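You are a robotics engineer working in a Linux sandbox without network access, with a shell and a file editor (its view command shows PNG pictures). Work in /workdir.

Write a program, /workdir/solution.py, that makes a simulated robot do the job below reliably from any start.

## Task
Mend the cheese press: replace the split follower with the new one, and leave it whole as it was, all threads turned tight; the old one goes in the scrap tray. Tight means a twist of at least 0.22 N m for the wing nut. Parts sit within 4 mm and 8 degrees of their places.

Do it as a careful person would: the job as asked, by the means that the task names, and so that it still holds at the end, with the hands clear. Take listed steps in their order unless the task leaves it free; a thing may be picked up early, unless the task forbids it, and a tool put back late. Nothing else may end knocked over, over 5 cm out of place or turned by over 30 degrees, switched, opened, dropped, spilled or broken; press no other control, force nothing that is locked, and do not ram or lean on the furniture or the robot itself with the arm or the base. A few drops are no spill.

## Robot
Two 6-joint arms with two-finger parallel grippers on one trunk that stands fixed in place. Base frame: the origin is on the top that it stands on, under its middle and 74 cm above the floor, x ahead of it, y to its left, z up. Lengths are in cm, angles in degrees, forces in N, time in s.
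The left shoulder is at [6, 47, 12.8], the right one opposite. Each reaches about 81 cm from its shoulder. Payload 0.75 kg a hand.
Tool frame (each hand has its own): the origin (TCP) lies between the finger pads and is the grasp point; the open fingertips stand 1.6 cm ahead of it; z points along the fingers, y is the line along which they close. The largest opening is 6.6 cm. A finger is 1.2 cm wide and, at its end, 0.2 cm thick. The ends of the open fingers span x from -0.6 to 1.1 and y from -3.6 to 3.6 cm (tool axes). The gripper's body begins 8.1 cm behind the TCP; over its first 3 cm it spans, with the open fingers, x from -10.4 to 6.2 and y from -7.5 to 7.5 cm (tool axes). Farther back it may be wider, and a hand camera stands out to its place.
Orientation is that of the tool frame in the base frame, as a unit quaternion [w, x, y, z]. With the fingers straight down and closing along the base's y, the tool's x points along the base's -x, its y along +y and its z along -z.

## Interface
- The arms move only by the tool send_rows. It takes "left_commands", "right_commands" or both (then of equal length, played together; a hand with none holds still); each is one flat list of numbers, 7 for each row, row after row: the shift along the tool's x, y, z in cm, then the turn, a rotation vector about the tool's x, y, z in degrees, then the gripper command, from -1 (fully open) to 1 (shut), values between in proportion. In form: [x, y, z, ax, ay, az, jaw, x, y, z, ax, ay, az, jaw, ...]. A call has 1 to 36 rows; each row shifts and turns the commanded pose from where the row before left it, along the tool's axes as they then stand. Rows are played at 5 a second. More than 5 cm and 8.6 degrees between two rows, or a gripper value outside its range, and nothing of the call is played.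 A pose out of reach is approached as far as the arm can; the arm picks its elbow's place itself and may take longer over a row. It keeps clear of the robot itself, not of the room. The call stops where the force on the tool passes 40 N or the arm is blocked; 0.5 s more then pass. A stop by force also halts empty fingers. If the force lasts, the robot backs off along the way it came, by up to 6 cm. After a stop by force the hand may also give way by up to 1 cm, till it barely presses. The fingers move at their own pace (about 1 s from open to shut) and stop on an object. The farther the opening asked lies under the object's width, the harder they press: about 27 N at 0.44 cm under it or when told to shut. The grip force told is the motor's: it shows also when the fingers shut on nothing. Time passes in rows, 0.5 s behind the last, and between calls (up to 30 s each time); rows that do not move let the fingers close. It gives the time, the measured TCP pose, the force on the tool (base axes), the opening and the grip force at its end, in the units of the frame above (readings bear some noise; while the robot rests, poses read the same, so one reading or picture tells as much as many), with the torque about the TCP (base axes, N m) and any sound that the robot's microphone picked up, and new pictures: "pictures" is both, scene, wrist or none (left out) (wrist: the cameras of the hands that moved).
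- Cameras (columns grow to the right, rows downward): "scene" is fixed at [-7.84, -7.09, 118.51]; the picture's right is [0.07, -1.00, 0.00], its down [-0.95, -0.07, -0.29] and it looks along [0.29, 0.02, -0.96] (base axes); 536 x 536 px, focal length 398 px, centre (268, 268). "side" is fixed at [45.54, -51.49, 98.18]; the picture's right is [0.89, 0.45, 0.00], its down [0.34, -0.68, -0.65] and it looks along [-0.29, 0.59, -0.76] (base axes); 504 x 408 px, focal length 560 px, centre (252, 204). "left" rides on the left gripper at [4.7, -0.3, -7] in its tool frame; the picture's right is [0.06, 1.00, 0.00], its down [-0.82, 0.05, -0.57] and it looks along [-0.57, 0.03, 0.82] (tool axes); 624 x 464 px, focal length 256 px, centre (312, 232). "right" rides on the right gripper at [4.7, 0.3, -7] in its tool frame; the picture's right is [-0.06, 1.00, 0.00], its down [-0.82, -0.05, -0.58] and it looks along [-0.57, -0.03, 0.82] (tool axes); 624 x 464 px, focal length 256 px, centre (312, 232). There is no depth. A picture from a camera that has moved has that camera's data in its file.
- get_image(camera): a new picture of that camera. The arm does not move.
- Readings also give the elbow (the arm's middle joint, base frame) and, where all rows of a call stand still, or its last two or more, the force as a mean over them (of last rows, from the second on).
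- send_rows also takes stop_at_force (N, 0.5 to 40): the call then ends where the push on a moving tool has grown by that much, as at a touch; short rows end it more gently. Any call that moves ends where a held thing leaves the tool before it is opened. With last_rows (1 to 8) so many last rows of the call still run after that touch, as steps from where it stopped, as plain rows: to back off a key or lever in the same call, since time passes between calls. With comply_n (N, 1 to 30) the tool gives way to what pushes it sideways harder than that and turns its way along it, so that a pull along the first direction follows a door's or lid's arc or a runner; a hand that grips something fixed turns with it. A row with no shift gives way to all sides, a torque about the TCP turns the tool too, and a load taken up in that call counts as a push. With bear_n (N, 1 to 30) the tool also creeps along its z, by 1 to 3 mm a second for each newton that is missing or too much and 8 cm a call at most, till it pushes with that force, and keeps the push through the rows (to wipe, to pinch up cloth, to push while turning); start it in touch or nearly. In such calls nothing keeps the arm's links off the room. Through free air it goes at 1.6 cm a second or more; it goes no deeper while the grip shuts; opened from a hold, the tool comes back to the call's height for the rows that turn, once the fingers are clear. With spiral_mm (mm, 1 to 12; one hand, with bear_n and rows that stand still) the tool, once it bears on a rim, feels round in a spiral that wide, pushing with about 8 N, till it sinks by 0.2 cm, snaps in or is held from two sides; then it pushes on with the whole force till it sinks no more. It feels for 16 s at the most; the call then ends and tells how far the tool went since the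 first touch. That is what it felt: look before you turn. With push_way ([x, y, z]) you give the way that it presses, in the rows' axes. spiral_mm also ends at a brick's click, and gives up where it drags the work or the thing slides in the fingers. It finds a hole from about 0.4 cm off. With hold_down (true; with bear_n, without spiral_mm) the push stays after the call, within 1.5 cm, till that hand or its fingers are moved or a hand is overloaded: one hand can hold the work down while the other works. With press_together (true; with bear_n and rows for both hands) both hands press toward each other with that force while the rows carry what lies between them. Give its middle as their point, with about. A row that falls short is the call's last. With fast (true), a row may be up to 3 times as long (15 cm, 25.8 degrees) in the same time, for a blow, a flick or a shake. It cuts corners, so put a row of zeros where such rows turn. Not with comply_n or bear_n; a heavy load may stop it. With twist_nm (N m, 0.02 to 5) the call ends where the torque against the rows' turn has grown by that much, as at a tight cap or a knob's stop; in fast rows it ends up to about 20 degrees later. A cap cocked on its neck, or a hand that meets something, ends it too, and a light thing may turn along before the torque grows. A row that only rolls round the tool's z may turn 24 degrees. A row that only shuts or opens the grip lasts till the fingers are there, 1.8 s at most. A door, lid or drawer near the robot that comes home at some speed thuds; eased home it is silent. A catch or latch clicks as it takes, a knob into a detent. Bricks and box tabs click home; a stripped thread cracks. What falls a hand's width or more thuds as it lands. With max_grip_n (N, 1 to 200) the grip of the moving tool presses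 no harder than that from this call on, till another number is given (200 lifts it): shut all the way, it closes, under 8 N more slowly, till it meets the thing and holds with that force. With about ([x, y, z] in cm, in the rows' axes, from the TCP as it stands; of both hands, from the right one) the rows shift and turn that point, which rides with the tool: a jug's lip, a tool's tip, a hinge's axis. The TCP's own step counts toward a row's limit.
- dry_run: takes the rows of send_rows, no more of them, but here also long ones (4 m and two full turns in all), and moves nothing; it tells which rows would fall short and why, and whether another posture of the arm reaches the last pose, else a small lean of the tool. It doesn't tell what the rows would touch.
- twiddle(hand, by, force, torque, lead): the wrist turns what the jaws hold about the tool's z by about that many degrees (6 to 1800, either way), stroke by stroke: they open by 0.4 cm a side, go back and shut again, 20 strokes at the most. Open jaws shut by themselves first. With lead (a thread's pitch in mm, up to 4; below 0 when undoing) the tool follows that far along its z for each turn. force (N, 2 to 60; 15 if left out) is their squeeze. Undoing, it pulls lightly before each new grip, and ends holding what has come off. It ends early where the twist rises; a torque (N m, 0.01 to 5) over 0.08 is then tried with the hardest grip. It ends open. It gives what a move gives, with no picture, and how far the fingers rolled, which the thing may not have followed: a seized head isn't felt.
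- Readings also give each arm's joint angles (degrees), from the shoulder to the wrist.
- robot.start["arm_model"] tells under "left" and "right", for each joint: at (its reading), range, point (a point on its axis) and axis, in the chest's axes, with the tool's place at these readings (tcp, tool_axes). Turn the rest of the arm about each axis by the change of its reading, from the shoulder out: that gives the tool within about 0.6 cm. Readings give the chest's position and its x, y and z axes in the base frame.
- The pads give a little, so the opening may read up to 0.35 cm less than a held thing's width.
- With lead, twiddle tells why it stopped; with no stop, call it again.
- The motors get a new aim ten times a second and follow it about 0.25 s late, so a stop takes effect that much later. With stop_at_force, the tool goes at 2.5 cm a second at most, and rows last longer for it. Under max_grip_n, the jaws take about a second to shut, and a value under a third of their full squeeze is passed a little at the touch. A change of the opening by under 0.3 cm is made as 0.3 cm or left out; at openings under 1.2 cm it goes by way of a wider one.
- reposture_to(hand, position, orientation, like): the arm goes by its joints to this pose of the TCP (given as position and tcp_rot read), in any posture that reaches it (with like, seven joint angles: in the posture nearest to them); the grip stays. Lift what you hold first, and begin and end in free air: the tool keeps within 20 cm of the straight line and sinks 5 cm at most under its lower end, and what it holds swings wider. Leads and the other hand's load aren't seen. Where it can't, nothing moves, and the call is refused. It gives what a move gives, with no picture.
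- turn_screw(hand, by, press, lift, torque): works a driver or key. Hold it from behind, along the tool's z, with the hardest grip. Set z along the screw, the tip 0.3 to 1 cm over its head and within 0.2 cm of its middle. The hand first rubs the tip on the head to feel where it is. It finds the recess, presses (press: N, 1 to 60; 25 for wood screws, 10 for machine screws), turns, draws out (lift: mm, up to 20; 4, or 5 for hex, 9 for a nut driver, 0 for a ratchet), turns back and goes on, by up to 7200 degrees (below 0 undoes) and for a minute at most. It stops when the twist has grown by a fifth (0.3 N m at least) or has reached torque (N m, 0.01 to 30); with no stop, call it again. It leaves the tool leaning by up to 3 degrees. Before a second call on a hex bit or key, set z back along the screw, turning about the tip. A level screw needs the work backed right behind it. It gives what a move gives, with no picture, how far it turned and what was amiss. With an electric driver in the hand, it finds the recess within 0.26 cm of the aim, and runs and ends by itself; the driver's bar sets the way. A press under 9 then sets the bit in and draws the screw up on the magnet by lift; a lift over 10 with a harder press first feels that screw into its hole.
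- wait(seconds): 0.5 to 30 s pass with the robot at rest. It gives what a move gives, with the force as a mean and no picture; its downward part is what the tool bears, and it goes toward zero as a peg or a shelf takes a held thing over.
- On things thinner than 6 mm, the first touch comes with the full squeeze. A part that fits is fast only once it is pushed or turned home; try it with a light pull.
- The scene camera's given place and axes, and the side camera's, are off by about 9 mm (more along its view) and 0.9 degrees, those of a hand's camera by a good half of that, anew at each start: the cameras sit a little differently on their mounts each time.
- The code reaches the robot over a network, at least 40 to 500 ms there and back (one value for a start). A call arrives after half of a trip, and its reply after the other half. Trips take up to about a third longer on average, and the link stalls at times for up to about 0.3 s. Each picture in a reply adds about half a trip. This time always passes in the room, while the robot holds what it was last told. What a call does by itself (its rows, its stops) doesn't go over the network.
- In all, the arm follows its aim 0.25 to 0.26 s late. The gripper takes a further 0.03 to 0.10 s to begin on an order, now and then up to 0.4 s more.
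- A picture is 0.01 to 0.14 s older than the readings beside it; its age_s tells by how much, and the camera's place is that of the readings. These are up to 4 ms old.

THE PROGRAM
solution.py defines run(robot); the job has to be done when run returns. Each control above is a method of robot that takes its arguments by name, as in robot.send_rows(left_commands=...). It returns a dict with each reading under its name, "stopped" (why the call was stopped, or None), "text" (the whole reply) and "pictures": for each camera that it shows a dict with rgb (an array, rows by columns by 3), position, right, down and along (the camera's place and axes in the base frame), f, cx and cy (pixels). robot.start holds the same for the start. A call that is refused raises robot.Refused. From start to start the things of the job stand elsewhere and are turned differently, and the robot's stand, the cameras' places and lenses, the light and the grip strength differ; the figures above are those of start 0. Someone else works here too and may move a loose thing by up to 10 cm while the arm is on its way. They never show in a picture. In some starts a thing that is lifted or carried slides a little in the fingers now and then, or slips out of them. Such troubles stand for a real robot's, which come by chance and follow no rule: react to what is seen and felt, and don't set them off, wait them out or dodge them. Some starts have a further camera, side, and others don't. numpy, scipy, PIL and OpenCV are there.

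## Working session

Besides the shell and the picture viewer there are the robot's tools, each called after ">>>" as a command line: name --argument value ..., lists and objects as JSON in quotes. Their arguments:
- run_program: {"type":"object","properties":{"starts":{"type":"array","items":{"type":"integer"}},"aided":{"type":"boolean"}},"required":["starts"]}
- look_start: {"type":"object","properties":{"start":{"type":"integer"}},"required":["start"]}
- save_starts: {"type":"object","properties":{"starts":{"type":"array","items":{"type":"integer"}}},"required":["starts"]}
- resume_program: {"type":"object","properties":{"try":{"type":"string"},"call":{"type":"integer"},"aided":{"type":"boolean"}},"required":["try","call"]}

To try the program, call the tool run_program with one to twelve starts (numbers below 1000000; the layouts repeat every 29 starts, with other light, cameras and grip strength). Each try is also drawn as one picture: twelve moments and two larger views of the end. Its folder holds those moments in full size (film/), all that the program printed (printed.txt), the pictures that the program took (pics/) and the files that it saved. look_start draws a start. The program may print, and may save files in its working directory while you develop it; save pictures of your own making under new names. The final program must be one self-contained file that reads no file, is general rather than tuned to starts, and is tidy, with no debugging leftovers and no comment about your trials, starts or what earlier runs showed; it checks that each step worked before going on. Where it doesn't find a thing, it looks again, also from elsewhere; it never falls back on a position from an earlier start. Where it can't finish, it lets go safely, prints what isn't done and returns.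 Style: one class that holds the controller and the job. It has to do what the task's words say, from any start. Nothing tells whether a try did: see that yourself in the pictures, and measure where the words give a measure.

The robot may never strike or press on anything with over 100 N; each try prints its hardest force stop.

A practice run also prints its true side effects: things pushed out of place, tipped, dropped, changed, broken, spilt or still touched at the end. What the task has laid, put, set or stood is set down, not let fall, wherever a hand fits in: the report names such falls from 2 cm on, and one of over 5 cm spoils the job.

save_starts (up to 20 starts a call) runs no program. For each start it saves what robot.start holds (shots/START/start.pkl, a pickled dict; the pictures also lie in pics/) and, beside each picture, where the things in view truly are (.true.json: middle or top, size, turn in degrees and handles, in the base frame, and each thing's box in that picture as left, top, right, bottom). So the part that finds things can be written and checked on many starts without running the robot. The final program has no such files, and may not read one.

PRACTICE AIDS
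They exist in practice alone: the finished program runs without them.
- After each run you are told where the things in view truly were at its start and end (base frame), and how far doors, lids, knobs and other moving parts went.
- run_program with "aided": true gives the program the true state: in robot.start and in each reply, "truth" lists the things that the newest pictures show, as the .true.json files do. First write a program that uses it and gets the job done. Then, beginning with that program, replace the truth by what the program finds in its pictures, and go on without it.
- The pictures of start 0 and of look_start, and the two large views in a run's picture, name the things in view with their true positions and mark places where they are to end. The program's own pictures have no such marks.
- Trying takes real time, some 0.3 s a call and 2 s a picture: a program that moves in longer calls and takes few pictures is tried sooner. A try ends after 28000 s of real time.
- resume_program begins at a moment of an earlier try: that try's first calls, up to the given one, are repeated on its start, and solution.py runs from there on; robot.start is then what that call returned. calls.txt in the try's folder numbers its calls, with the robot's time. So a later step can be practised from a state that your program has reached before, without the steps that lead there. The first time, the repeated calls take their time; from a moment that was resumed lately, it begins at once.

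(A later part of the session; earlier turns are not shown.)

```bash
cd /workdir; cat src/c_see.py src/d_map.py
```

```text
    # ---------------------------------------------------------------- seeing

    def picture(self, camera):
        for hand in HANDS:
            self.nodes[hand].solids = finger_solids(self.arms[hand].opening) if hand == camera else []
        return make_view(camera, self.robot.get_image(camera=camera)["pictures"][camera])

    def project(self, view, points):
        seen = carry(inv(self.pose(view.eye)), points)
        return seen[..., :2] / np.maximum(seen[..., 2:], 1e-3) * view.focal + view.centre

    def rays(self, view, pixels):
        return unit(np.c_[(pixels - view.centre) / view.focal, np.ones(len(pixels))]
                    @ self.pose(view.eye)[:3, :3].T)

    def render(self, view, pixels, names):
        """The distance and tone that the model shows at these pixels; the table lies behind all."""
        eye, ways = self.position(view.eye), self.rays(view, pixels)
        depth, tone = np.full(len(ways), np.inf), np.tile(TONES[0], (len(ways), 1))
        for name in names:
            back = inv(self.pose(name))
            for solid in self.nodes[name].solids:
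                distance, face = strike(solid, carry(back, eye), ways @ back[:3, :3].T, back[:3, 2])
                nearer = distance < depth
                depth[nearer] = distance[nearer]
                shade = SHADES[face[nearer], None] * (solid.colour not in ("black", "brass", "red"))
                tone[nearer] = TONES[list(COLOURS).index(solid.colour)] + shade
        return depth, tone

    def edges(self, view, names, hiding=None, spacing=4):
        """The points of these things' outlines that a view should show."""
        eye = self.position(view.eye)
        points, tangents, owners = [np.zeros((0, 3))], [np.zeros((0, 3))], []
        for name in names:
            pose = self.pose(name)
            for solid in self.nodes[name].solids:
                if solid.traced:
                    point, tangent = outline(solid, carry(inv(pose), eye), spacing / view.focal)
                    points.append(carry(pose, point))
                    tangents.append(tangent @ pose[:3, :3].T)
                    owners += [name] * len(point)
        point, tangent = np.vstack(points), np.vstack(tangents)
        pixel = self.project(view, point)
        normal = unit(self.project(view, point + 0.01 * tangent) - pixel) @ [[0, 1], [-1, 0]]
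        edges = SimpleNamespace(point=point, across=np.cross(tangent, point - eye), pixel=pixel, normal=normal,
                                owner=np.array(owners, str))
        edges = subset(edges, inside(view, pixel))
        probes = np.vstack([edges.pixel + side * edges.normal for side in (0, 1.5, -1.5)])
        depth, tone = self.render(view, probes, hiding or list(self.nodes))
        count = len(edges.pixel)
        edges.step = tone[count:2 * count] - tone[2 * count:]
        shiny = np.isin(edges.owner, (*NUTS, "tray"))[:, None]  # these may look dark or bright
        edges.step -= 0.9 * shiny * edges.step.mean(1, keepdims=True)
        edges.light = np.where(shiny, 0.1, 0.3)  # what light and shade may add to a step
        shown = depth[:count] > norm(edges.point - eye, axis=1) - 0.01
        return subset(edges, shown & (norm(edges.step, axis=1) > 0.15))

    def slopes(self, view, edges):
        """How far each outline point moves across itself, in pixels, for a change in each state."""
        eye = self.pose(view.eye)
        seen = carry(inv(eye), edges.point)
        across = edges.normal * view.focal / seen[:, 2:]
        gradient = np.c_[across, -(across * seen[:, :2]).sum(1) / seen[:, 2]] @ eye[:3, :3].T
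        per_twist = np.c_[gradient, np.cross(edges.point, gradient)]
        slopes = -per_twist @ self.sensitivity(view.eye)
        for name in set(edges.owner):
            own = edges.owner == name
            slopes[own] += per_twist[own] @ self.sensitivity(name)
        return slopes

    def fit(self, view, names=None):
        """Corrects the model by a picture. Returns the share of each thing's outline that was found."""
        names, shares = names or list(self.nodes), defaultdict(float)
        prior, total = inv(self.covariance), np.zeros(len(self.covariance))
        for limit in (14, 8, 5, 3, 3):
            edges = self.edges(view, names)
            if not len(edges.point):
                return shares
            slopes = self.slopes(view, edges)
            reach = np.clip(3 * np.sqrt(((slopes @ self.covariance) * slopes).sum(1)), 3, limit)
            distance, strength = nearest_edges(view, edges, reach)
            miss = distance
            for scale in np.geomspace(1, 0.22, 6):
                weighted = slopes.T * (strength / 4 / (1 + (miss / (scale * reach)) ** 2) ** 2)
                information = weighted @ slopes + prior
                change = np.linalg.solve(information, weighted @ distance - prior @ total)
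                miss = distance - slopes @ change
            self.correct(change)
            total += change
        covariance = inv(information)
        self.covariance = (covariance + covariance.T) / 2
        found = (strength > 0) & (abs(miss) < 1.5)
        for name in map(str, set(edges.owner)):
            own = np.isin(edges.owner, self.family(name))
            shares[name] = self.share(view, name, subset(edges, own), found[own])
        return shares

    def share(self, view, name, edges, found):
        """How much of a thing's outline was found: of the edges across its length or of those
        along it, whichever is less. Edges count for little if their colours are wrong."""
        contrast = np.minimum(norm(edges.step, axis=1, keepdims=True), 0.8)
        weights = contrast * unit(edges.across @ self.pose(name)[:3, :2]) ** 2
        overall = (found @ weights).sum() / (weights.sum() + 2)
        return min(*(found @ weights + 1.5 * overall) / (weights.sum(0) + 1.5),
                   2.2 * likeness(view, edges, edges.pixel[None], 2.5)[0])

    def lock_on(self, view, names, moves):
        """Tries many rigid moves of an outline, and lets the filter account for the best one."""
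        edges = self.edges(view, names, spacing=10)
        if len(edges.point) < 10:
            return
        pixels = self.project(view, np.array([carry(move, edges.point) for move in moves]))
        distance = ((pixels[likeness(view, edges, pixels, 3).argmax()] - edges.pixel) * edges.normal).sum(1)
        slopes = self.slopes(view, edges)
        self.correct(np.linalg.solve(slopes.T @ slopes + 100 * inv(self.covariance), slopes.T @ distance))

    def match(self, view, name):
        """Fits the model, and tells how well a thing shows: not at all, if its place stays unsure."""
        share, slot = self.fit(view)[name], self.nodes[name].slot
        return Match(share * (self.covariance[slot, slot].trace() < 25), self.position(name), self.snapshot())

    def search(self, view, name, poses, shifts, deviations, hiding=None):
        """Tries a thing in each of these poses with each of these shifts, and fits the model from
        the likeliest ones. Returns the best match."""
        node, before, scores, matches = self.nodes[name], self.snapshot(), [], []
        back, step = inv(self.pose(node.parent)), norm(np.diff(shifts, axis=0), axis=1).min()
        gap = max(0.7 * step * view.focal / norm(poses[0][:3, 3] - self.position(view.eye)), 2.5)
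        for pose in poses:
            self.place(name, node.parent, back @ pose, deviations)
            edges = self.edges(view, self.family(name), hiding, spacing=6)
            edges = subset(edges, slice(None, None, len(edges.point) // 90 + 1))
            pixels = self.project(view, edges.point + shifts[:, None])
            scores.append(likeness(view, edges, pixels, gap) if len(edges.point) > 5 else np.zeros(len(shifts)))
        scores = np.array(scores) * (1 - 0.15 * norm(shifts, axis=1) / norm(shifts, axis=1).max())
        for _ in range(6):
            i, j = np.unravel_index(scores.argmax(), scores.shape)
            scores[:, norm(shifts - shifts[j], axis=1) < 4 * step] = 0
            self.place(name, node.parent, back @ rigid(shifts[j]) @ poses[i], deviations)
            matches.append(self.match(view, name))
            self.restore(before)
        return max(matches, key=first)

    def refit(self, view, name):
        """Fits the model with more play for one thing."""
        self.loosen(name, spread((0.3, 0.3, 0.01), (0.05, 0.05, 50 / LENGTHS[name])))
        return self.match(view, name)

    def search_nearby(self, view, name):
        """Searches for a thing that may have shifted a little where it stands, or slid in the fingers."""
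        pose, parent = self.pose(name), self.nodes[name].parent
        pivot, turns = rigid(pose[:3, 3]), steps(10, 1) * (40 / LENGTHS[name]) if name in SYMMETRIES else [0]
        if parent in HANDS:
            shifts, deviations = lattice([0], [0], steps(1.5, 0.15)), spread((0.15, 0.15, 0.4), (1, 1, 6))
            if name == "bar":
                pivot = self.pose(parent) @ rigid(FINGERTIP - (0, 0, 0.6), (90 * DEG, 0, 0))
        else:
            shifts, deviations = lattice(steps(2, 0.2), steps(2, 0.2), [0]), spread((1, 1, 0.03), (0.1, 0.1, 8))
        poses = [pivot @ upright((0, 0, 0), turn) @ inv(pivot) @ pose for turn in turns]
        return self.search(view, name, poses, shifts, deviations)

    def find(self, view, name, point, extent):
        """Seeks a thing up to `extent` from a point. One that fell may lie on others, or toppled."""
        before, long, yaw = self.snapshot(), LENGTHS[name] > 6, yaw_of(self.pose(name))
        rests, ceiling, deviations = [np.eye(4)], 1, spread((10, 10, 0.01), (0.02, 0.02, 10))
        if name in self.fallen:
            rests, ceiling = rests + PARTS[name].toppled, 1 if name == "bar" else 12
            deviations = spread((10, 10, 1 if long else 0.03), (*PARTS[name].tilts, 10))
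        span = steps(extent, min(LENGTHS[name] / 12.5, 0.8))
        places = (*point[:2], 0) + lattice(span, span, [0])
        places[:, 2] = look_up(ndimage.grey_opening(self.heights(name), 3), places.round())
        twins = [self.position(nut) for nut in NUTS if nut != name]
        places = places[inside(view, self.project(view, places)) & (places[:, 2] < ceiling)
                        & ((norm(places[:, None] - twins, axis=2) > 3).all(1) | (name not in NUTS))]
        matches, self.nodes[name].parent = [Match(0, point, before)], None
        for rest in rests if len(places) > 9 else []:
            period = SYMMETRIES.get(name, 0) if abs(rest[2, 2]) > 0.9 else 360
            middle = np.median(places, 0)
            poses = [upright(middle, yaw + turn) @ rest for turn in steps(period / 2, 7.5 if long else 15)]
            matches.append(self.search(view, name, poses, places - middle, deviations, self.family(name)))
        self.restore(before)
        return max(matches, key=first)

    def recognise(self, view, names):
        """Brings the model up to date by a picture. Returns those of the things that it doesn't show."""
        for name in ("base", "tray", *PARTS):
            if self.nodes[name].parent is None:
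                self.loosen(name, spread((0.1, 0.1, 0.001), (0.001, 0.001, 0.4)))
            elif self.nodes[name].parent in HANDS:
                self.loosen(name, spread((0.03, 0.03, 0.15), (0.5, 0.5, 20 / LENGTHS[name])))
        if self.held(self.hand):  # a load may nudge what lies loose in the press
            for name in ("mould", "new follower"):
                self.loosen(name, spread((0.06, 0.06, 0.001), 0.001))
        before = self.snapshot()
        shares, model = self.fit(view), self.snapshot()
        weakest = min(names, key=lambda name: shares[name])
        held = self.nodes[weakest].parent in HANDS
        for enough, remedy in ((SURE, self.refit), (SURE if held else FOUND, self.search_nearby)):
            if shares[weakest] < enough:
                self.restore(before)
                share, _, other = remedy(view, weakest)
                if share > max(shares[weakest] + 0.1, FOUND):
                    shares[weakest], model = share, other
        missing = [name for name in names if shares[name] < SEEN]
        self.restore(before if missing else model)
        return missing

    def sight(self, hand, *names):
        """Takes a picture, and makes sure that it shows these things where they should be."""
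        missing = self.recognise(self.picture(hand), names)
        self.lost = self.lost.difference(names).union(missing)
        if missing:
            raise Setback(f"the {missing[0]} isn't seen where it should be")

    # -------------------------------------------------------------- planning

    def chart(self, views):
        """Maps the table top, and what else stands on it, by the wood's colour."""
        shape = MAP_SHAPE[:2]
        table, foreign = np.zeros(shape, bool), np.zeros(shape, bool)
        sure = (norm(MAP_POINTS - self.position("base"), axis=1) < 20).reshape(shape)
        for view in views:
            eye, pixels = self.position(view.eye), self.project(view, MAP_POINTS)
            shown = inside(view, pixels) & np.isinf(self.render(view, pixels, self.nodes)[0])
            shown &= norm(MAP_POINTS - eye, axis=1) < 1.35 * eye[2]
            shown = ndimage.binary_erosion(shown.reshape(shape), iterations=2, border_value=1)
            warmth = sample(view.tones, pixels.reshape(*shape, 2)) @ [1, 0, -1]
            if (shown & sure).sum() > 30:
                warmth /= np.percentile(warmth[shown & sure], 65)
                table |= ndimage.binary_opening(shown & (warmth > 0.8) & (warmth < 1.5), np.ones((4, 4)))
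                patches = ndimage.label(table)[0]
                table &= np.bincount(patches.ravel())[patches] > 100
                foreign |= shown & (warmth < 0.55)
                sure = table
        hull = cv2.convexHull(cv2.findNonZero(table.astype(np.uint8)))
        top = cv2.fillConvexPoly(np.zeros(shape, np.uint8), hull, 1)
        clutter = top & foreign & ~table
        for change, size in ((cv2.MORPH_CLOSE, 3), (cv2.MORPH_OPEN, 5), (cv2.MORPH_CLOSE, 17)):
            clutter = cv2.morphologyEx(clutter, change, np.ones((size, size), np.uint8))
        self.table, self.clutter = top > clutter, clutter > 0

    def heights(self, without):
        """How high things stand over each cell of the table, one of them left out."""
        left_out = ("mast", *self.family(without)) if without else ("mast",)
        heights, sky = UNKNOWN_HEIGHT * self.clutter.ravel(), np.array([0, 0, 1e4])
        for name in SOLIDS:
            back = inv(self.pose(name))
            near = np.flatnonzero((norm(carry(back, MAP_POINTS)[:, :2], axis=1) < 16) | (name == "stand"))
            for solid in self.nodes[name].solids if name not in left_out else []:
                for corner in lattice((-0.25, 0.25), (-0.25, 0.25), [0]):
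                    ways = unit(MAP_POINTS[near] + corner - sky)
                    distance = strike(solid, carry(back, sky), ways @ back[:3, :3].T, back[:3, 2])[0]
                    heights[near] = np.maximum(heights[near], sky[2] + distance * ways[:, 2])
        return heights.reshape(MAP_SHAPE[:2])

    def room(self, without):
        """The distance from each cell of the workspace to the nearest obstacle. The robot itself
        keeps the hands off its shoulders, so a smaller gap will do there."""
        heights, cells = self.heights(without), MAP_CORNER + np.moveaxis(np.indices(MAP_SHAPE), 0, -1)
        heights[:, [0, -1]] = np.inf  # there may be walls beyond the shoulders
        gaps = [ndimage.distance_transform_edt(cells[..., 2] > heights[..., None] + 0.5),
                norm(carry(inv(self.pose("mast")), cells)[..., :2], axis=-1) - MAST_RADIUS]
        for offsets in (cells - arm.shoulder for arm in self.arms.values()):
            gaps.append(2.5 * np.maximum(norm(offsets[..., :2], axis=-1) - SHOULDER_RADIUS, offsets[..., 2]))
        return np.min(gaps, 0).clip(0)

    def footprint(self, name):
        """Points on the rim of a part's foot, and its middle."""
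        part = PARTS[name]
        points = lattice(np.linspace(-0.5, 0.5, 9), (-0.5, 0, 0.5), [0])
        return (unit(points) / 2 if part.round else points) * (part.length, part.breadth, 0)

    def clearance(self, hand, poses, room, load=()):
        """How near the hand, its arm and these further points come to anything, at each pose."""
        shoulder = self.arms[hand].shoulder
        points = np.array([(0, 0, -HAND_LENGTH), *HAND_OUTLINE, *load])
        points = np.einsum("nij,pj->pni", poses[:, :3, :3], points) + poses[:, :3, 3]
        half = (points[0] - shoulder) / 2
        upward = unit([0, 0, 1] - unit(half) * unit(half)[:, 2:])
        bend = upward * np.sqrt(np.maximum(LINK_LENGTH ** 2 - (half ** 2).sum(1, keepdims=True), 0))
        links = np.array([shoulder + (1 + t) * half + (1 - abs(t)) * bend for t in np.linspace(-0.5, 1, 10)])
        return np.minimum(look_up(room, points).min(0), look_up(room, links).min(0) - LINK_RADIUS)

    def strain(self, hand, pose, room, rise, shifts=((0, 0, 0),)):
        """How awkward it is to work with the tool in this pose and `rise` above it, for each shift."""
        poses = np.tile(pose, (len(shifts), 1, 1))
        poses[:, :3, 3] += shifts
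        wrists = carry(pose, (0, 0, -HAND_LENGTH)) + shifts - self.arms[hand].shoulder
        gap, reach = self.clearance(hand, poses, room), norm(wrists + (0, 0, rise), axis=1)
        azimuth, lean = bearing(wrists.T), tilt_of(pose @ FINGERS_DOWN)
        roll = abs(wrap(yaw_of(pose @ FINGERS_DOWN) - azimuth)) + lean
        slack = np.min([(WRIST_REACH - reach) / 3, (167 - roll) / 10, (160 - abs(azimuth)) / 15, gap - 0.3], 0)
        finger_gap = look_up(room, carry(pose, FINGER_OUTLINE)[:, None] + shifts).min(0)
        cost = (shortfall(13, abs(reach - 36)) ** 2 / 25 + (roll / 100) ** 4 + (azimuth / 140) ** 4
                + lean / 3 + (lean / 20) ** 6 + 8 * shortfall(slack, 1) ** 2
                + shortfall(gap, 5) ** 3 / 2 + 100 * shortfall(finger_gap, 1))
        return np.where(slack > 0, cost, np.inf)

    def toppled(self, name):
        return tilt_of(self.pose(name)) > 50

    def holds(self, name, toppled):
        """The ways to hold a part: the hand, its heading to the part, its lean as it grips, and the
        tilts that it needs room for where it lets go, the first being the one in which it does."""
        headings = CIRCLE if PARTS[name].round else (0, 180)
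        if not toppled:
            ways = [(heading, lean, [(lean, 0)], 0) for heading in headings for lean in LEANS]
        elif name == "bar":  # let go aslant, it tips over
            ways = [(heading, 0, [(0, bank)], 0) for heading in (90, 270) for bank in (BANK, -BANK)]
        else:  # so does the block, which is first moved to where there is room for that, if need be
            inverted, swings = tilt_of(self.pose(name)) > 135, [(SWING, 0), (-SWING, 0)]
            leans = {heading: SWING if heading >= 180 else -SWING for heading in (CIRCLE if inverted else (0, 180))}
            ways = [(heading, lean, [(-lean, 0), (lean, 0)], 0) for heading, lean in leans.items()]
            ways += [(heading, lean, [(lean, 0), *swings], 40) for heading in range(0, 360, 90) for lean in LEANS]
        return [Hold(hand, *way) for hand in HANDS for way in ways]

    def grasp(self, name, hold):
        """The tool's pose for gripping a part where it now is."""
        part, pose = PARTS[name], self.pose(name)
        if not self.toppled(name):
            return pose @ stance((0, 0, part.tips), hold.heading, hold.lean)
        middle, beyond = carry(pose, (0, 0, part.height / 2)), 0.6 if part.round else -0.2
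        return stance(middle, bearing(pose[:3, 2]) + hold.heading, hold.lean) @ rigid((0, 0, beyond))

    def tipping(self, name, hold):
        """How a part will stand on its spot as the hand lets go."""
        part = PARTS[name]
        pose = stance((0, 0, 0), hold.heading, *hold.tilts[0]) @ inv(self.grasp(name, hold)) @ self.pose(name)
        pose[:3, 3] = 0, 0, part.breadth / 2 * norm(pose[:2, 2]) + part.height * max(-pose[2, 2], 0)
        return pose

    def route(self, name, goal):
        """Chooses how to hold a part and where to put it, for its goal: the "press", the "tray" or
        the "table". Where no hold serves well all the way, that is a spot on the table to go on from."""
        part, room, toppled = PARTS[name], self.room(name), self.toppled(name)
        home, seat = ("tray", (0, 0, TRAY_FLOOR)) if goal == "tray" else ("base", self.seat(name))
        spots, crowding = self.free_spots(name)
        points = {home: carry(self.pose(home), [seat]), None: spots}
        yaws = {home: [yaw_of(self.pose(home))] if name == "bar" else CIRCLE, None: CIRCLE}
        rises = defaultdict(lambda: 6, base=part.entry + 1.5 - SEATS[name][2])

        @lru_cache(None)
        def strain(parent, hand, heading, tilt):
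            return self.strain(hand, stance((0, 0, part.tips), heading, *tilt), room, rises[parent], points[parent])

        def strains(parent, hold):
            return np.array([sum(strain(parent, hold.hand, (yaw + hold.heading) % 360, tilt) for tilt in hold.tilts)
                             for yaw in yaws[parent]])

        onward = np.min([strains(None, hold) + strains(home, hold).min() for hold in self.holds(name, False)], 0)
        extras = {None: 10 + crowding + onward, home: np.inf if toppled or goal == "table" else 0}
        plan, least = None, np.inf
        for hold in self.holds(name, toppled):
            grasp = self.grasp(name, hold)
            take = hold.cost + self.strain(hold.hand, grasp, room, rises[self.nodes[name].parent])
            take += 10 * sum(norm(turn_of(inv(miss) @ grasp)) < 25 * DEG for miss in self.misses)
            for parent, extra in extras.items():
                costs = take + strains(parent, hold) + extra
                if costs.min(initial=np.inf) < least:
                    least, (i, j) = costs.min(), np.unravel_index(costs.argmin(), costs.shape)
                    local = inv(self.pose(parent)) @ upright(points[parent][j], yaws[parent][i])
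                    final = parent == home or goal == "table" and not toppled
                    plan = SimpleNamespace(hold=hold, parent=parent, local=local, final=final)
        if plan and plan.parent is None:
            self.spots[name] = plan.local
        return plan

    def free_spots(self, name):
        """Points on the table, and how crowded the part would lie there at each heading."""
        free = self.table & (self.heights(name) < 0.3)
        for other, pose in self.spots.items():
            if other != name:
                extent = np.array([PARTS[other].length, PARTS[other].breadth]) / 2
                free &= (abs(carry(inv(pose), MAP_POINTS)[:, :2]) > extent).any(1).reshape(free.shape)
        margins = ndimage.distance_transform_edt(free)
        points = MAP_POINTS[(margins.ravel() > 3) & (MAP_POINTS.sum(1) % 2 == 0)]
        rims = [carry(upright((0, 0, 0), yaw), self.footprint(name)) for yaw in CIRCLE]
        margin = np.array([look_up(margins, points[:, None] + rim).min(1) for rim in rims])
        cost = 0.7 * shortfall(margin, 5.5) ** 2 + norm(points - self.position("base"), axis=1) / 15
        return points, np.where(margin > 1.5, cost, np.inf)

    def window(self, nut):
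        """The hand for a nut, and the middle heading of the half turn that it best rolls through."""
        room, point, options = self.room(nut), carry(self.pose("base"), SEATS[nut]), []
        for hand, roll in itertools.product(HANDS, steps(75, 7.5)):
            heading = bearing(point - self.arms[hand].shoulder) + roll
            cost = sum(self.strain(hand, stance(point, heading + turn), room, 3.5)[0] for turn in steps(90, 15))
            options.append((cost, hand, heading))
        cost, hand, heading = min(options)
        if np.isinf(cost):
            raise Unfinished(f"the {nut} is out of reach")
        return hand, heading

    def beside(self, hand, pose):
        """A pose a little to the freer side of this one, where the load doesn't hide its place."""
        poses = np.array([pose @ rigid((0, side, 0)) for side in (3, -3)])
        gaps = np.minimum(self.clearance(hand, poses, self.room(self.held(hand))), 3)
        return poses[(gaps - norm(poses[:, :3, 3] - self.arms[hand].shoulder, axis=1) / 10).argmax()]

    def vantages(self, point, lowest=OVERVIEW, hands=HANDS):
        """Up to four hands and poses from which to look down on a point from different sides."""
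        room, options, chosen = self.room(None), [], {}
        for heading, distance, height in itertools.product(CIRCLE, (4, 11, 18, 25), range(lowest, OVERVIEW + 1, 5)):
            pose = upright((*point[:2], height), heading) @ stance((-distance, 0, 0), 0)
            cost = (distance + height) / 4 + shortfall(look_up(room, carry(pose, [FINGERTIP]))[0], 8) ** 2
            options += [(cost + self.strain(hand, pose, room, 0)[0], hand, heading, pose) for hand in hands]
        for cost, hand, heading, pose in sorted(options, key=first):
            if np.isfinite(cost) and all(abs(wrap(heading - other)) > 40 for other in chosen):
                chosen[heading] = hand, pose
        return list(chosen.values())[:4]
```

```bash
cd /workdir; cat src/e_move.py src/f_job.py
```

```text
    # ---------------------------------------------------------------- moving

    def held(self, hand):
        return next((name for name in PARTS if self.nodes[name].parent == hand), None)

    def send(self, hand, moves, **options):
        """Plays rows of shift and turn with the present grip. Returns why they were stopped, or None."""
        self.hand, arm, stopped = hand, self.arms[hand], None
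        rows = [[*move, arm.jaw] for move in moves]
        while rows and not stopped:
            commands, rows = np.ravel(rows[:36]).tolist(), rows[36:]
            stopped = self.read(self.robot.send_rows(**{hand + "_commands": commands}, **options))["stopped"]
        if stopped:
            arm.lag = np.zeros(6)
        name = self.held(hand)
        if name and arm.opening < min(PARTS[name].width, PARTS[name].height) - 0.9:
            self.drop(name)
            raise Setback(f"the {name} slipped out of the fingers")
        return stopped

    def drop(self, name):
        """Guesses where a part that left the fingers has fallen: into its seat, or else on the table."""
        pose, local = self.pose(name), inv(self.pose("base")) @ self.pose(name)
        if norm((local[:3, 3] - self.seat(name))[:2]) < 12:
            self.place(name, "base", upright(self.seat(name), yaw_of(local)), spread(1, 10))
        else:
            self.place(name, None, upright(pose[:3, 3] * (1, 1, 0), yaw_of(pose)), spread(1, 10))
        self.lost.add(name)
        self.fallen.add(name)

    def grip(self, hand, opening):
        arm = self.arms[hand]
        jaw = 1 - 2 * opening / FULL_OPENING
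        if jaw != arm.jaw:
            arm.jaw = jaw
            self.send(hand, np.zeros((2, 6)))

    def wrist(self, hand):
        """How far the hand is rolled from the middle of its range, counter-clockwise from above."""
        arm = self.arms[hand]
        return to_polar(arm.shoulder, self.forward(hand, arm.angles)[0])[3]

    def roll(self, hand, angle, pace=22.5, **options):
        """Turns the hand about its fingers, counter-clockwise from above."""
        angle = np.clip(self.wrist(hand) + angle, -ROLL_LIMIT, ROLL_LIMIT) - self.wrist(hand)
        count = int(abs(angle) / pace) + 1
        return self.send(hand, [(0, 0, 0, 0, 0, -angle / count)] * count, **options)

    def follow(self, hand, poses):
        """Leads the tool through these poses. Until it is there, each joint's aim runs ahead by
        what friction holds it back."""
        arm = self.arms[hand]
        stiction = STICTION * [1, norm((poses[-1][:3, 3] - arm.shoulder)[:2]) / 38, 1, 1, 1, 1]
        angles, lead = arm.angles, np.clip(arm.lag, -stiction, stiction) / 2
        aims = [angles + lead]
        for pose in poses:
            goal = self.inverse(hand, pose @ inv(self.nodes[hand].local), angles + arm.errors) - arm.errors
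            angles, lead = goal, np.clip(lead + 8 * (goal - angles), -stiction, stiction)
            aims.append(angles + lead)
        arm.lag = angles - arm.angles
        aims = [self.forward(hand, aim)[0] for aim in (*aims, aims[-1], angles)]
        moves = [inv(a) @ b for a, b in zip(aims, aims[1:])]
        moves = np.array([np.r_[move[:3, 3], turn_of(move) / DEG] for move in moves])
        pieces = 1 + np.maximum(norm(moves[:, :3], axis=1) // 4.8, norm(moves[:, 3:], axis=1) // 8.4).astype(int)
        return self.send(hand, np.repeat(moves / pieces[:, None], pieces, axis=0))

    def path(self, hand, corners, pace):
        """Poses `pace` apart through these polar corners."""
        shoulder, poses = self.arms[hand].shoulder, []
        for a, b in zip(corners, corners[1:]):
            radius, azimuth, height, roll, *tilt = b - a
            length = norm([radius, azimuth * DEG * max(a[0], b[0]), height])
            swing = abs(azimuth) * np.sin(max(norm(a[4:]), norm(b[4:])) * DEG)
            count = int(max(length / pace, (norm([azimuth + roll, *tilt]) + swing) / 7)) + 1
            poses += [from_polar(shoulder, self.within_reach(hand, polar)) for polar in np.linspace(a, b, count + 1)[1:]]
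        return poses

    def within_reach(self, hand, polar):
        """A polar pose, leaning no farther than the wrist bends and no higher than the arm reaches."""
        shoulder, polar = self.arms[hand].shoulder, np.r_[polar[:5], min(polar[5], 42 - polar[2])]
        wrist = carry(from_polar(shoulder, polar), (0, 0, -HAND_LENGTH)) - shoulder
        highest = np.sqrt(max((WRIST_REACH + 0.3) ** 2 - wrist[:2] @ wrist[:2], 100))
        return polar - [0, 0, shortfall(highest, wrist[2]), 0, 0, 0]

    def move(self, hand, goal, pace=2.5):
        shoulder = self.arms[hand].shoulder
        corners = [to_polar(shoulder, self.pose(hand)), to_polar(shoulder, goal)]
        return self.follow(hand, self.path(hand, corners, pace))

    def rise(self, hand, height, pace=2.5):
        self.move(hand, raised(self.pose(hand), height), pace)

    def lower(self, hand, goal):
        """Sinks to a goal, or until the load rests, in short steps that are each steered anew."""
        start = (self.pose(hand) - goal)[2, 3]
        for height in np.linspace(start, 0, int(max(start, 0) + 1.9))[1:]:
            self.move(hand, raised(goal, height), 0.35)
            if (self.pose(hand) - goal)[2, 3] > height + 0.5 or self.arms[hand].force[2] > CONTACT_FORCE:
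                return

    def settle(self, hand, goal, tolerance, lever=3.0):
        """Moves in free air until the fingertips, and points `lever` to either side of them, are
        within `tolerance` of their goal (in height, within 0.15)."""
        points = FINGERTIP + lattice((-lever, lever), [0], [0])
        for _ in range(9):
            gaps = carry(goal, points) - carry(self.pose(hand), points)
            if norm(gaps[:, :2], axis=1).max() < tolerance and abs(gaps[:, 2]).max() < 0.15:
                return
            if self.move(hand, goal, 1.5) or self.arms[hand].force[2] > CONTACT_FORCE:
                break
        if abs(self.position(hand) - goal[:3, 3]).max() > tolerance + 0.25:
            raise Setback(f"the {hand} hand met something")

    def travel(self, hand, goal):
        """Goes up, across and down, by the shortest way that keeps hand and load clear."""
        shoulder, name = self.arms[hand].shoulder, self.held(hand)
        room, pace = self.room(name), 2.5 if name else 3.2
        points = FINGERTIP + lattice([0], (-3.5, 0, 3.5), [0])
        if name:
            points = np.vstack([points, carry(self.nodes[name].local, self.footprint(name))])
        start, end = to_polar(shoulder, self.pose(hand)), to_polar(shoulder, goal)
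        ways = []
        for height, radius in itertools.product(np.arange(max(start[2], end[2]), 38, 3), (np.inf, 42, 30)):
            a, b = (np.r_[polar[:2], height, polar[3:]] for polar in (start, end))
            drawn_in = [np.r_[radius, polar[1:]] for polar in (a, b) if polar[0] > radius]
            corners = [self.within_reach(hand, polar) for polar in (a, *drawn_in, b)]
            poses = self.path(hand, corners, pace)
            gaps = self.clearance(hand, np.array(poses), room, points)
            ways.append(((shortfall(gaps, 4) ** 3).sum() + (len(poses) + height) / 10, corners))
        corners = min(ways, key=first)[1] if ways else []
        stopped = self.follow(hand, self.path(hand, [start, *corners, self.within_reach(hand, end)], pace))
        if stopped or norm((self.pose(hand) - goal)[:2, 3]) > 2.5:
            raise Setback(f"the {hand} hand was held up on its way")

    def rest(self, hand):
        goal = rigid(self.arms[hand].shoulder + REST) @ FINGERS_DOWN
        if norm((self.pose(hand) - goal)[:3, 3]) > 4:
            self.travel(hand, goal)

    def reach(self, hand, goal):
        """Travels once the other hand is out of the way."""
        self.rest(HANDS[hand == "left"])
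        self.travel(hand, goal)

    # --------------------------------------------------------------- finding

    def calibrate_camera(self, hand):
        """Finds how a hand's camera sits on its mount, from the fingers in its picture."""
        self.grip(hand, FULL_OPENING)
        for turn in (0, 60, -120):
            self.rest(hand)
            self.roll(hand, turn)
            view, before = self.picture(hand), self.snapshot()
            shifts = lattice(steps(1.8, 0.15), steps(1.8, 0.15), steps(1.8, 0.25)) @ self.pose(view.eye)[:3, :3].T
            self.lock_on(view, [hand], [rigid(shift) for shift in shifts])
            if self.fit(view, [hand])[hand] > SURE:
                return
            self.restore(before)
        raise Unfinished(f"the {hand} hand's camera doesn't show its fingers")

    def calibrate_arm(self, hand, name):
        """Finds an arm's joint errors by looking at a known thing from two sides."""
        turns, looks = lattice(steps(10, 0.8), steps(10, 0.8), steps(6, 3)) * DEG, 0
        for _, pose in self.vantages(self.position(name), hands=[hand]):
            self.reach(hand, pose)
            view, before = self.picture(hand), self.snapshot()
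            eye = self.pose(view.eye)
            self.lock_on(view, list(SOLIDS), [eye @ rigid(turn=turn) @ inv(eye) for turn in turns])
            if self.fit(view)[name] < SURE:
                self.restore(before)
            elif (looks := looks + 1) == 2:
                break
        if not looks:
            self.lost.add(name)
            raise Setback(f"the {hand} hand's camera doesn't show the {name}")

    def look_for(self, name, hand, pose, point, extent):
        """The best match for a lost thing as seen from a pose: where it was, or else near a point."""
        self.grip(hand, FULL_OPENING)
        self.reach(hand, pose)
        self.loosen(hand + " arm", JOINT_ERROR / 8)
        view = self.picture(hand)
        elsewhere = self.find(view, name, point, extent)
        if name in self.fallen and self.nodes[name].parent is None:
            return elsewhere
        nearby = self.search_nearby(view, name)
        return nearby if nearby.share > max(FOUND, elsewhere.share - 0.15) else elsewhere

    def seek(self, name):
        """Looks for a thing round its last place, then all over the table. Checks each glimpse from close by."""
        if self.nodes[name].parent == "base":
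            self.seek("base")
        here, close = self.position(name), CLOSE_UP if name in PARTS else OVERVIEW
        areas = [(here, 13, close), (here, 20, OVERVIEW), *((middle, 24, OVERVIEW) for middle in QUARTERS)]
        for point, extent, height in areas:
            for vantage in self.vantages(point, height):
                glimpse = self.look_for(name, *vantage, point, extent)
                for closer in self.vantages(glimpse.point, close)[:2] if glimpse.share > SEEN else []:
                    match = self.look_for(name, *closer, glimpse.point, 5)
                    if match.share > FOUND and match.share + glimpse.share > SURE + SEEN:
                        self.restore(match.model)
                        self.lost.discard(name)
                        return
        raise Unfinished(f"the {name} can't be found")

    def survey(self):
        """Finds the press, the tray and the new follower, calibrates the arms and maps the table."""
        for hand in HANDS:
            self.insist(self.calibrate_camera, hand)
        view = self.picture("scene")
        for name, seat in SEATS.items():
            if name != "new follower":
                play = spread((0.06, 0.06, 0.02), (0.05, 0.05, 5 if name in NUTS else 0.3))
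                self.place(name, "base", rigid(seat), play)
        for name in ("base", "tray", "new follower"):
            self.place(name, None, rigid((*QUARTERS[0], 0)), spread(1, 1))
            match = self.find(view, name, np.mean(QUARTERS, 0), 44)
            if match.share > FOUND:
                self.restore(match.model)
            else:
                self.insist(self.seek, name)
        hands = sorted(HANDS, key=lambda hand: norm(self.position("base") - self.arms[hand].shoulder))
        for hand, name in zip(hands, ("base", "tray")):
            self.insist(self.calibrate_arm, hand, name)
        self.insist(self.rest, hands[1])
        self.chart(self.picture(camera) for camera in ("scene", *HANDS))
        self.reserve()

    def reserve(self):
        """Keeps room on the table for the big parts before the small ones are put down."""
        before = self.snapshot()
        for name in (*NUTS, "bar", "block"):
            self.nodes[name].solids = []
        self.route("split follower", "tray")
        self.restore(before)
        self.route("bar", "table")

    # ------------------------------------------------------------- wing nuts

    def seat(self, name):
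        """A part's place on the press."""
        return np.add(SEATS[name], (0, 0, THREAD_PITCH * np.clip(self.turns.get(name, 0), 0, THREAD_TURNS)))

    def heading(self, hand):
        return yaw_of(self.pose(hand) @ FINGERS_DOWN)

    def over_nut(self, nut, heading):
        """The tool's pose for turning a nut: its roll axis lies along the stud."""
        tips = 0.6 - 0.025 * np.clip(self.turns[nut], 0, THREAD_TURNS)
        return stance(carry(self.pose("base"), self.seat(nut) + (0, 0, tips)), heading) @ rigid((FINGERTIP[0], 0, 0))

    def straddle(self, nut, way):
        """Sets open fingers on both sides of a nut's hub, ready to turn it this way.
        Returns the hand and the heading at which its strokes end."""
        hand, middle = self.window(nut)
        self.grip(hand, FULL_OPENING)
        self.reach(hand, raised(self.over_nut(nut, middle), 4.5))
        self.sight(hand, "base", nut)
        turn = np.clip(wrap(yaw_of(self.pose(nut)) - middle + way * 20, 180) - way * 20, -90, 90)
        self.roll(hand, turn)
        self.sight(hand, "base", nut)
        self.settle(hand, raised(self.over_nut(nut, middle + turn), 1.2), 0.3)
        self.sight(hand, "base", nut)
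        self.settle(hand, self.over_nut(nut, middle + turn), 0.08)
        return hand, middle + way * 90

    def stroke(self, hand, nut, way, end, angle):
        """Grips a nut and turns it by `angle`, or up to the heading `end`. Returns whether it came tight."""
        hub = (0, 0, FINGERTIP[2])
        self.grip(hand, 0)
        if not 1.35 < self.arms[hand].opening < 2.4:
            raise Setback(f"the fingers missed the hub of the {nut}")
        start, point = self.wrist(hand), carry(self.pose(hand), hub)
        angle = min(angle, wrap(way * (end - self.heading(hand)) - 90) + 90)
        torque, pace = (JAM_TORQUE, 22.5) if way > 0 else (TIGHT_TORQUE, 22.5 if self.turns[nut] > 0.9 else 7)
        tight = self.roll(hand, way * angle, pace, twist_nm=torque)
        if tight:
            tight = self.roll(hand, start + way * (angle + 8) - self.wrist(hand), 3, twist_nm=torque)
        turned = self.wrist(hand) - start
        self.turns[nut] += turned / 360
        if abs(turned) > 150:  # the hand has swung round the stud, which shows where that is
            shift = (point + carry(self.pose(hand), hub)) / 2 - carry(self.pose("base"), SEATS[nut])
            self.nodes["base"].local = rigid(shift * (0.6, 0.6, 0)) @ self.pose("base")
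        yaw = self.heading(hand) - way * 14 - yaw_of(self.pose("base"))
        self.place(nut, "base", upright(self.seat(nut), yaw), spread((0.02, 0.02, 0.03), (0.1, 0.1, 12)))
        self.grip(hand, FULL_OPENING)
        return bool(tight)

    def wind_back(self, hand, nut, way, end):
        """Rolls the open fingers back round a nut for the next stroke."""
        self.settle(hand, self.over_nut(nut, self.heading(hand)), 0.5)
        if self.roll(hand, wrap(end - way * 90 - self.heading(hand)) - way * 90, twist_nm=0.3):
            raise Setback(f"the fingers caught beside the {nut}")
        self.settle(hand, self.over_nut(nut, self.heading(hand)), 0.12)

    def turn_nut(self, nut, way, turns):
        """Undoes a nut (way 1) or does it up (-1), in half-turn strokes, until it is so many turns
        backed off. Returns whether it came tight first."""
        hand, end = self.straddle(nut, way)
        for _ in range(4 * int(THREAD_TURNS)):
            tight = self.stroke(hand, nut, way, end, 360 * max(way * (turns - self.turns[nut]), 0))
            if tight or way * (turns - self.turns[nut]) < 0.05:
                self.rise(hand, 4)
                self.sight(hand, "base", nut)
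                return tight
            self.wind_back(hand, nut, way, end)
        raise Setback(f"the {nut} doesn't turn")

    def remove_nut(self, nut):
        if self.nodes[nut].parent == "base" and nut not in self.fallen:
            self.turns[nut] = min(self.turns[nut], THREAD_TURNS - 0.6)
            if self.turn_nut(nut, 1, THREAD_TURNS + 0.4):
                raise Setback(f"the {nut} jams")
        self.bring(nut, "table")
        self.turns[nut] = THREAD_TURNS

    def run_down(self, nut, turns=-0.03):
        """Turns a nut down to the bar. Returns whether it came tight there."""
        tight = self.turn_nut(nut, -1, turns)
        if tight and self.turns[nut] > 1:
            raise Setback(f"the {nut} binds before it is down")
        return tight

    def tighten(self, nut):
        if not self.run_down(nut, min(self.turns[nut], 0) - 1.5):
            raise Setback(f"the {nut} doesn't come tight")

    # -------------------------------------------------------------- carrying

    def take(self, name, plan):
        """Grips a part as planned and lifts it clear."""
        part, node, hand = PARTS[name], self.nodes[name], plan.hold.hand
        grasp, toppled = partial(self.grasp, name, plan.hold), self.toppled(name)
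        self.grip(hand, part.opening)
        self.reach(hand, raised(grasp(), 7))
        self.sight(hand, name)
        self.move(hand, raised(grasp(), part.height - part.tips + (2.2 if toppled else 0.7)))
        self.sight(hand, name)
        self.misses.append(grasp())
        self.settle(hand, grasp(), 0.1)
        self.grip(hand, 0)
        if abs(self.arms[hand].opening - (min(part.width, part.height) if toppled else part.width)) > 0.6:
            raise Setback(f"the fingers missed the {name}")
        self.misses.clear()
        self.loosen(name, spread((0.12, 0.15, 0.01), (0.1, 0.1, 40 / part.length)))
        self.sight(hand, name)
        plan.local = plan.local @ self.tipping(name, plan.hold)
        origin, start = SimpleNamespace(final=False, parent=node.parent, local=node.local), self.pose(hand)
        self.targets = [plan, plan, origin]
        self.fallen.discard(name)
        self.hand_on(name, hand, spread(0.06, 1.5))
        if origin.parent == "base":
            self.rise(hand, part.entry + 1.5 - self.position(name)[2], 0.5)
            if "base" in self.recognise(self.picture(hand), ["base", name]) or self.position(name)[2] < part.entry:
                self.lower(hand, start)
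                self.hand_on(name, "base", spread(0.3, 5))
                raise Setback(f"the {name} doesn't come off")
        else:
            self.rise(hand, 2, 0.5)

    def carrying(self, name, parent, local, height):
        """The tool's pose that has the held part at a height over this pose."""
        return raised(self.pose(parent) @ local, height) @ inv(self.nodes[name].local)

    def insert(self, name, local):
        """Starts the held part into the press. Where it catches, tries a little to each side."""
        part, hand = PARTS[name], self.nodes[name].parent
        goal, entry = partial(self.carrying, name, "base", local), part.entry - local[2, 3]
        self.reach(hand, self.beside(hand, goal(entry + 1.8)))
        self.sight(hand, name, "base")
        self.settle(hand, goal(entry + 0.7), 0.12)
        self.sight(hand, name)
        for x, y in ((0, 0), (0.15, 0), (-0.15, 0), (0, 0.15), (0, -0.15), (0.3, 0), (-0.3, 0)):
            self.settle(hand, goal(entry + 0.3) @ rigid((x, y, 0)), 0.06, 10 if name == "bar" else 1)
            self.lower(hand, goal(entry - 0.6) @ rigid((x, y, 0)))
            self.sight(hand, name)
            if carry(self.pose(name), self.footprint(name))[:, 2].max() < part.entry - 0.15:
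                return
        raise Setback(f"the {name} doesn't go into the press")

    def put(self, name, parent, local):
        """Sets the held part down at a pose on the press, in the tray or on the table, and lets go."""
        part, hand, goal = PARTS[name], self.nodes[name].parent, partial(self.carrying, name, parent, local)
        if parent == "base":
            self.insert(name, local)
        else:
            self.reach(hand, goal(3.5))
            self.sight(hand, name, parent or name)
        unguided = parent == "base" and part.round  # no stud centres these parts
        for play in (0.13, 0.2, TOLERANCE):
            if unguided:
                self.lower(hand, goal(0.4))
                self.settle(hand, goal(0.4), 0.08, 1)
            self.lower(hand, goal(-0.1))
            self.sight(hand, name)
            if self.sits(name, parent, local, play if unguided else TOLERANCE):
                break
        else:
            raise Setback(f"the {name} doesn't go down into its place")
        self.hand_on(name, parent, spread(0.15, 2))
        self.assume(name, local, spread((10, 10, 0.05), (0.2, 0.2, 90)))
        self.grip(hand, part.opening)
        self.rise(hand, part.height - part.tips + 2, 1.5)
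        if tilt_of(local) > 5:  # it tips over from there
            self.drop(name)
            self.seek(name)
        else:
            self.sight(hand, name)

    def sits(self, name, parent, local, play):
        """Whether a part is down and level at this pose; on the press, no more than `play` aside."""
        gap = inv(self.pose(parent) @ local) @ self.pose(name)
        aside, above = (play, TOLERANCE) if parent == "base" else (2, 0.6)
        return norm(gap[:2, 3]) < aside and gap[2, 3] < above and tilt_of(gap) < 4 + 30 / PARTS[name].length

    def bring(self, name, goal):
        """Takes a part from wherever it is to its goal, in as many stages as that needs."""
        for _ in range(ATTEMPTS):
            if self.nodes[name].parent not in HANDS:
                plan = self.route(name, goal)
                if not plan:
                    break
                self.take(name, plan)
            target, self.targets = self.targets[0], self.targets[1:] or self.targets
            self.put(name, target.parent, target.local)
            self.spots.pop(name, None)
            if target.final:
                return
        raise Unfinished(f"the {name} can't be brought to the {goal}")

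    # --------------------------------------------------------------- the job

    def back_off(self):
        if not self.held(self.hand):
            self.grip(self.hand, FULL_OPENING)
        self.rise(self.hand, 4, 1)

    def insist(self, step, *arguments):
        """Carries out a step. After a setback, backs off, finds what is lost and has another go."""
        trouble = None
        for _ in range(ATTEMPTS):
            try:
                if trouble:
                    self.back_off()
                    for name in [] if self.held(self.hand) else sorted(self.lost):
                        self.seek(name)
                return step(*arguments)
            except Setback as setback:
                trouble = str(setback)
                print(f"Setback: {trouble}.")
        raise Unfinished(trouble)

    def inspect(self):
        """Looks the press over, and takes the hands away."""
        names = ("new follower", "block", "bar", *NUTS)
        for hand, pose in self.vantages(self.position("base"))[:1]:
            self.reach(hand, pose)
            self.sight(hand, "base", "bar")
        for hand in HANDS:
            self.rest(hand)
        for name in names:
            if not self.sits(name, "base", rigid(SEATS[name]), TOLERANCE):
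                raise Unfinished(f"the {name} isn't in its place")

    def let_go(self):
        """Lowers whatever is held until it rests, opens the fingers and takes the hands away."""
        hand, name = self.hand, self.held(self.hand)
        with suppress(Setback):
            if name:
                self.lower(hand, raised(self.pose(hand), -self.position(name)[2]))
                self.hand_on(name, None, spread(0.15, 2))
        with suppress(Setback):
            self.back_off()
            self.rest(hand)

    def mend(self):
        tasks = [
            ("find the press, the tray and the new follower", self.survey),
            *((f"take off the {nut}", self.remove_nut, nut) for nut in NUTS),
            *((f"take off the {name}", self.bring, name, "table") for name in ("bar", "block")),
            ("put the split follower in the scrap tray", self.bring, "split follower", "tray"),
            *((f"fit the {name}", self.bring, name, "press") for name in ("new follower", "block", "bar", NUTS[0])),
            ("run the first nut down", self.run_down, NUTS[0]),
            ("fit the second nut", self.bring, NUTS[1], "press"),
            *((f"tighten the {nut}", self.tighten, nut) for nut in reversed(NUTS)),
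            ("make sure that the second nut is still tight", self.tighten, NUTS[1]),
            ("look the press over", self.inspect),
        ]
        for done, (_, step, *arguments) in enumerate(tasks):
            try:
                self.insist(step, *arguments)
            except (Unfinished, self.robot.Refused) as reason:
                print(f"Stopped, as {reason}. Not done: {'; '.join(task[0] for task in tasks[done:])}.")
                self.let_go()
                return
        print("The press is mended.")


def run(robot):
    PressMender(robot).mend()
```

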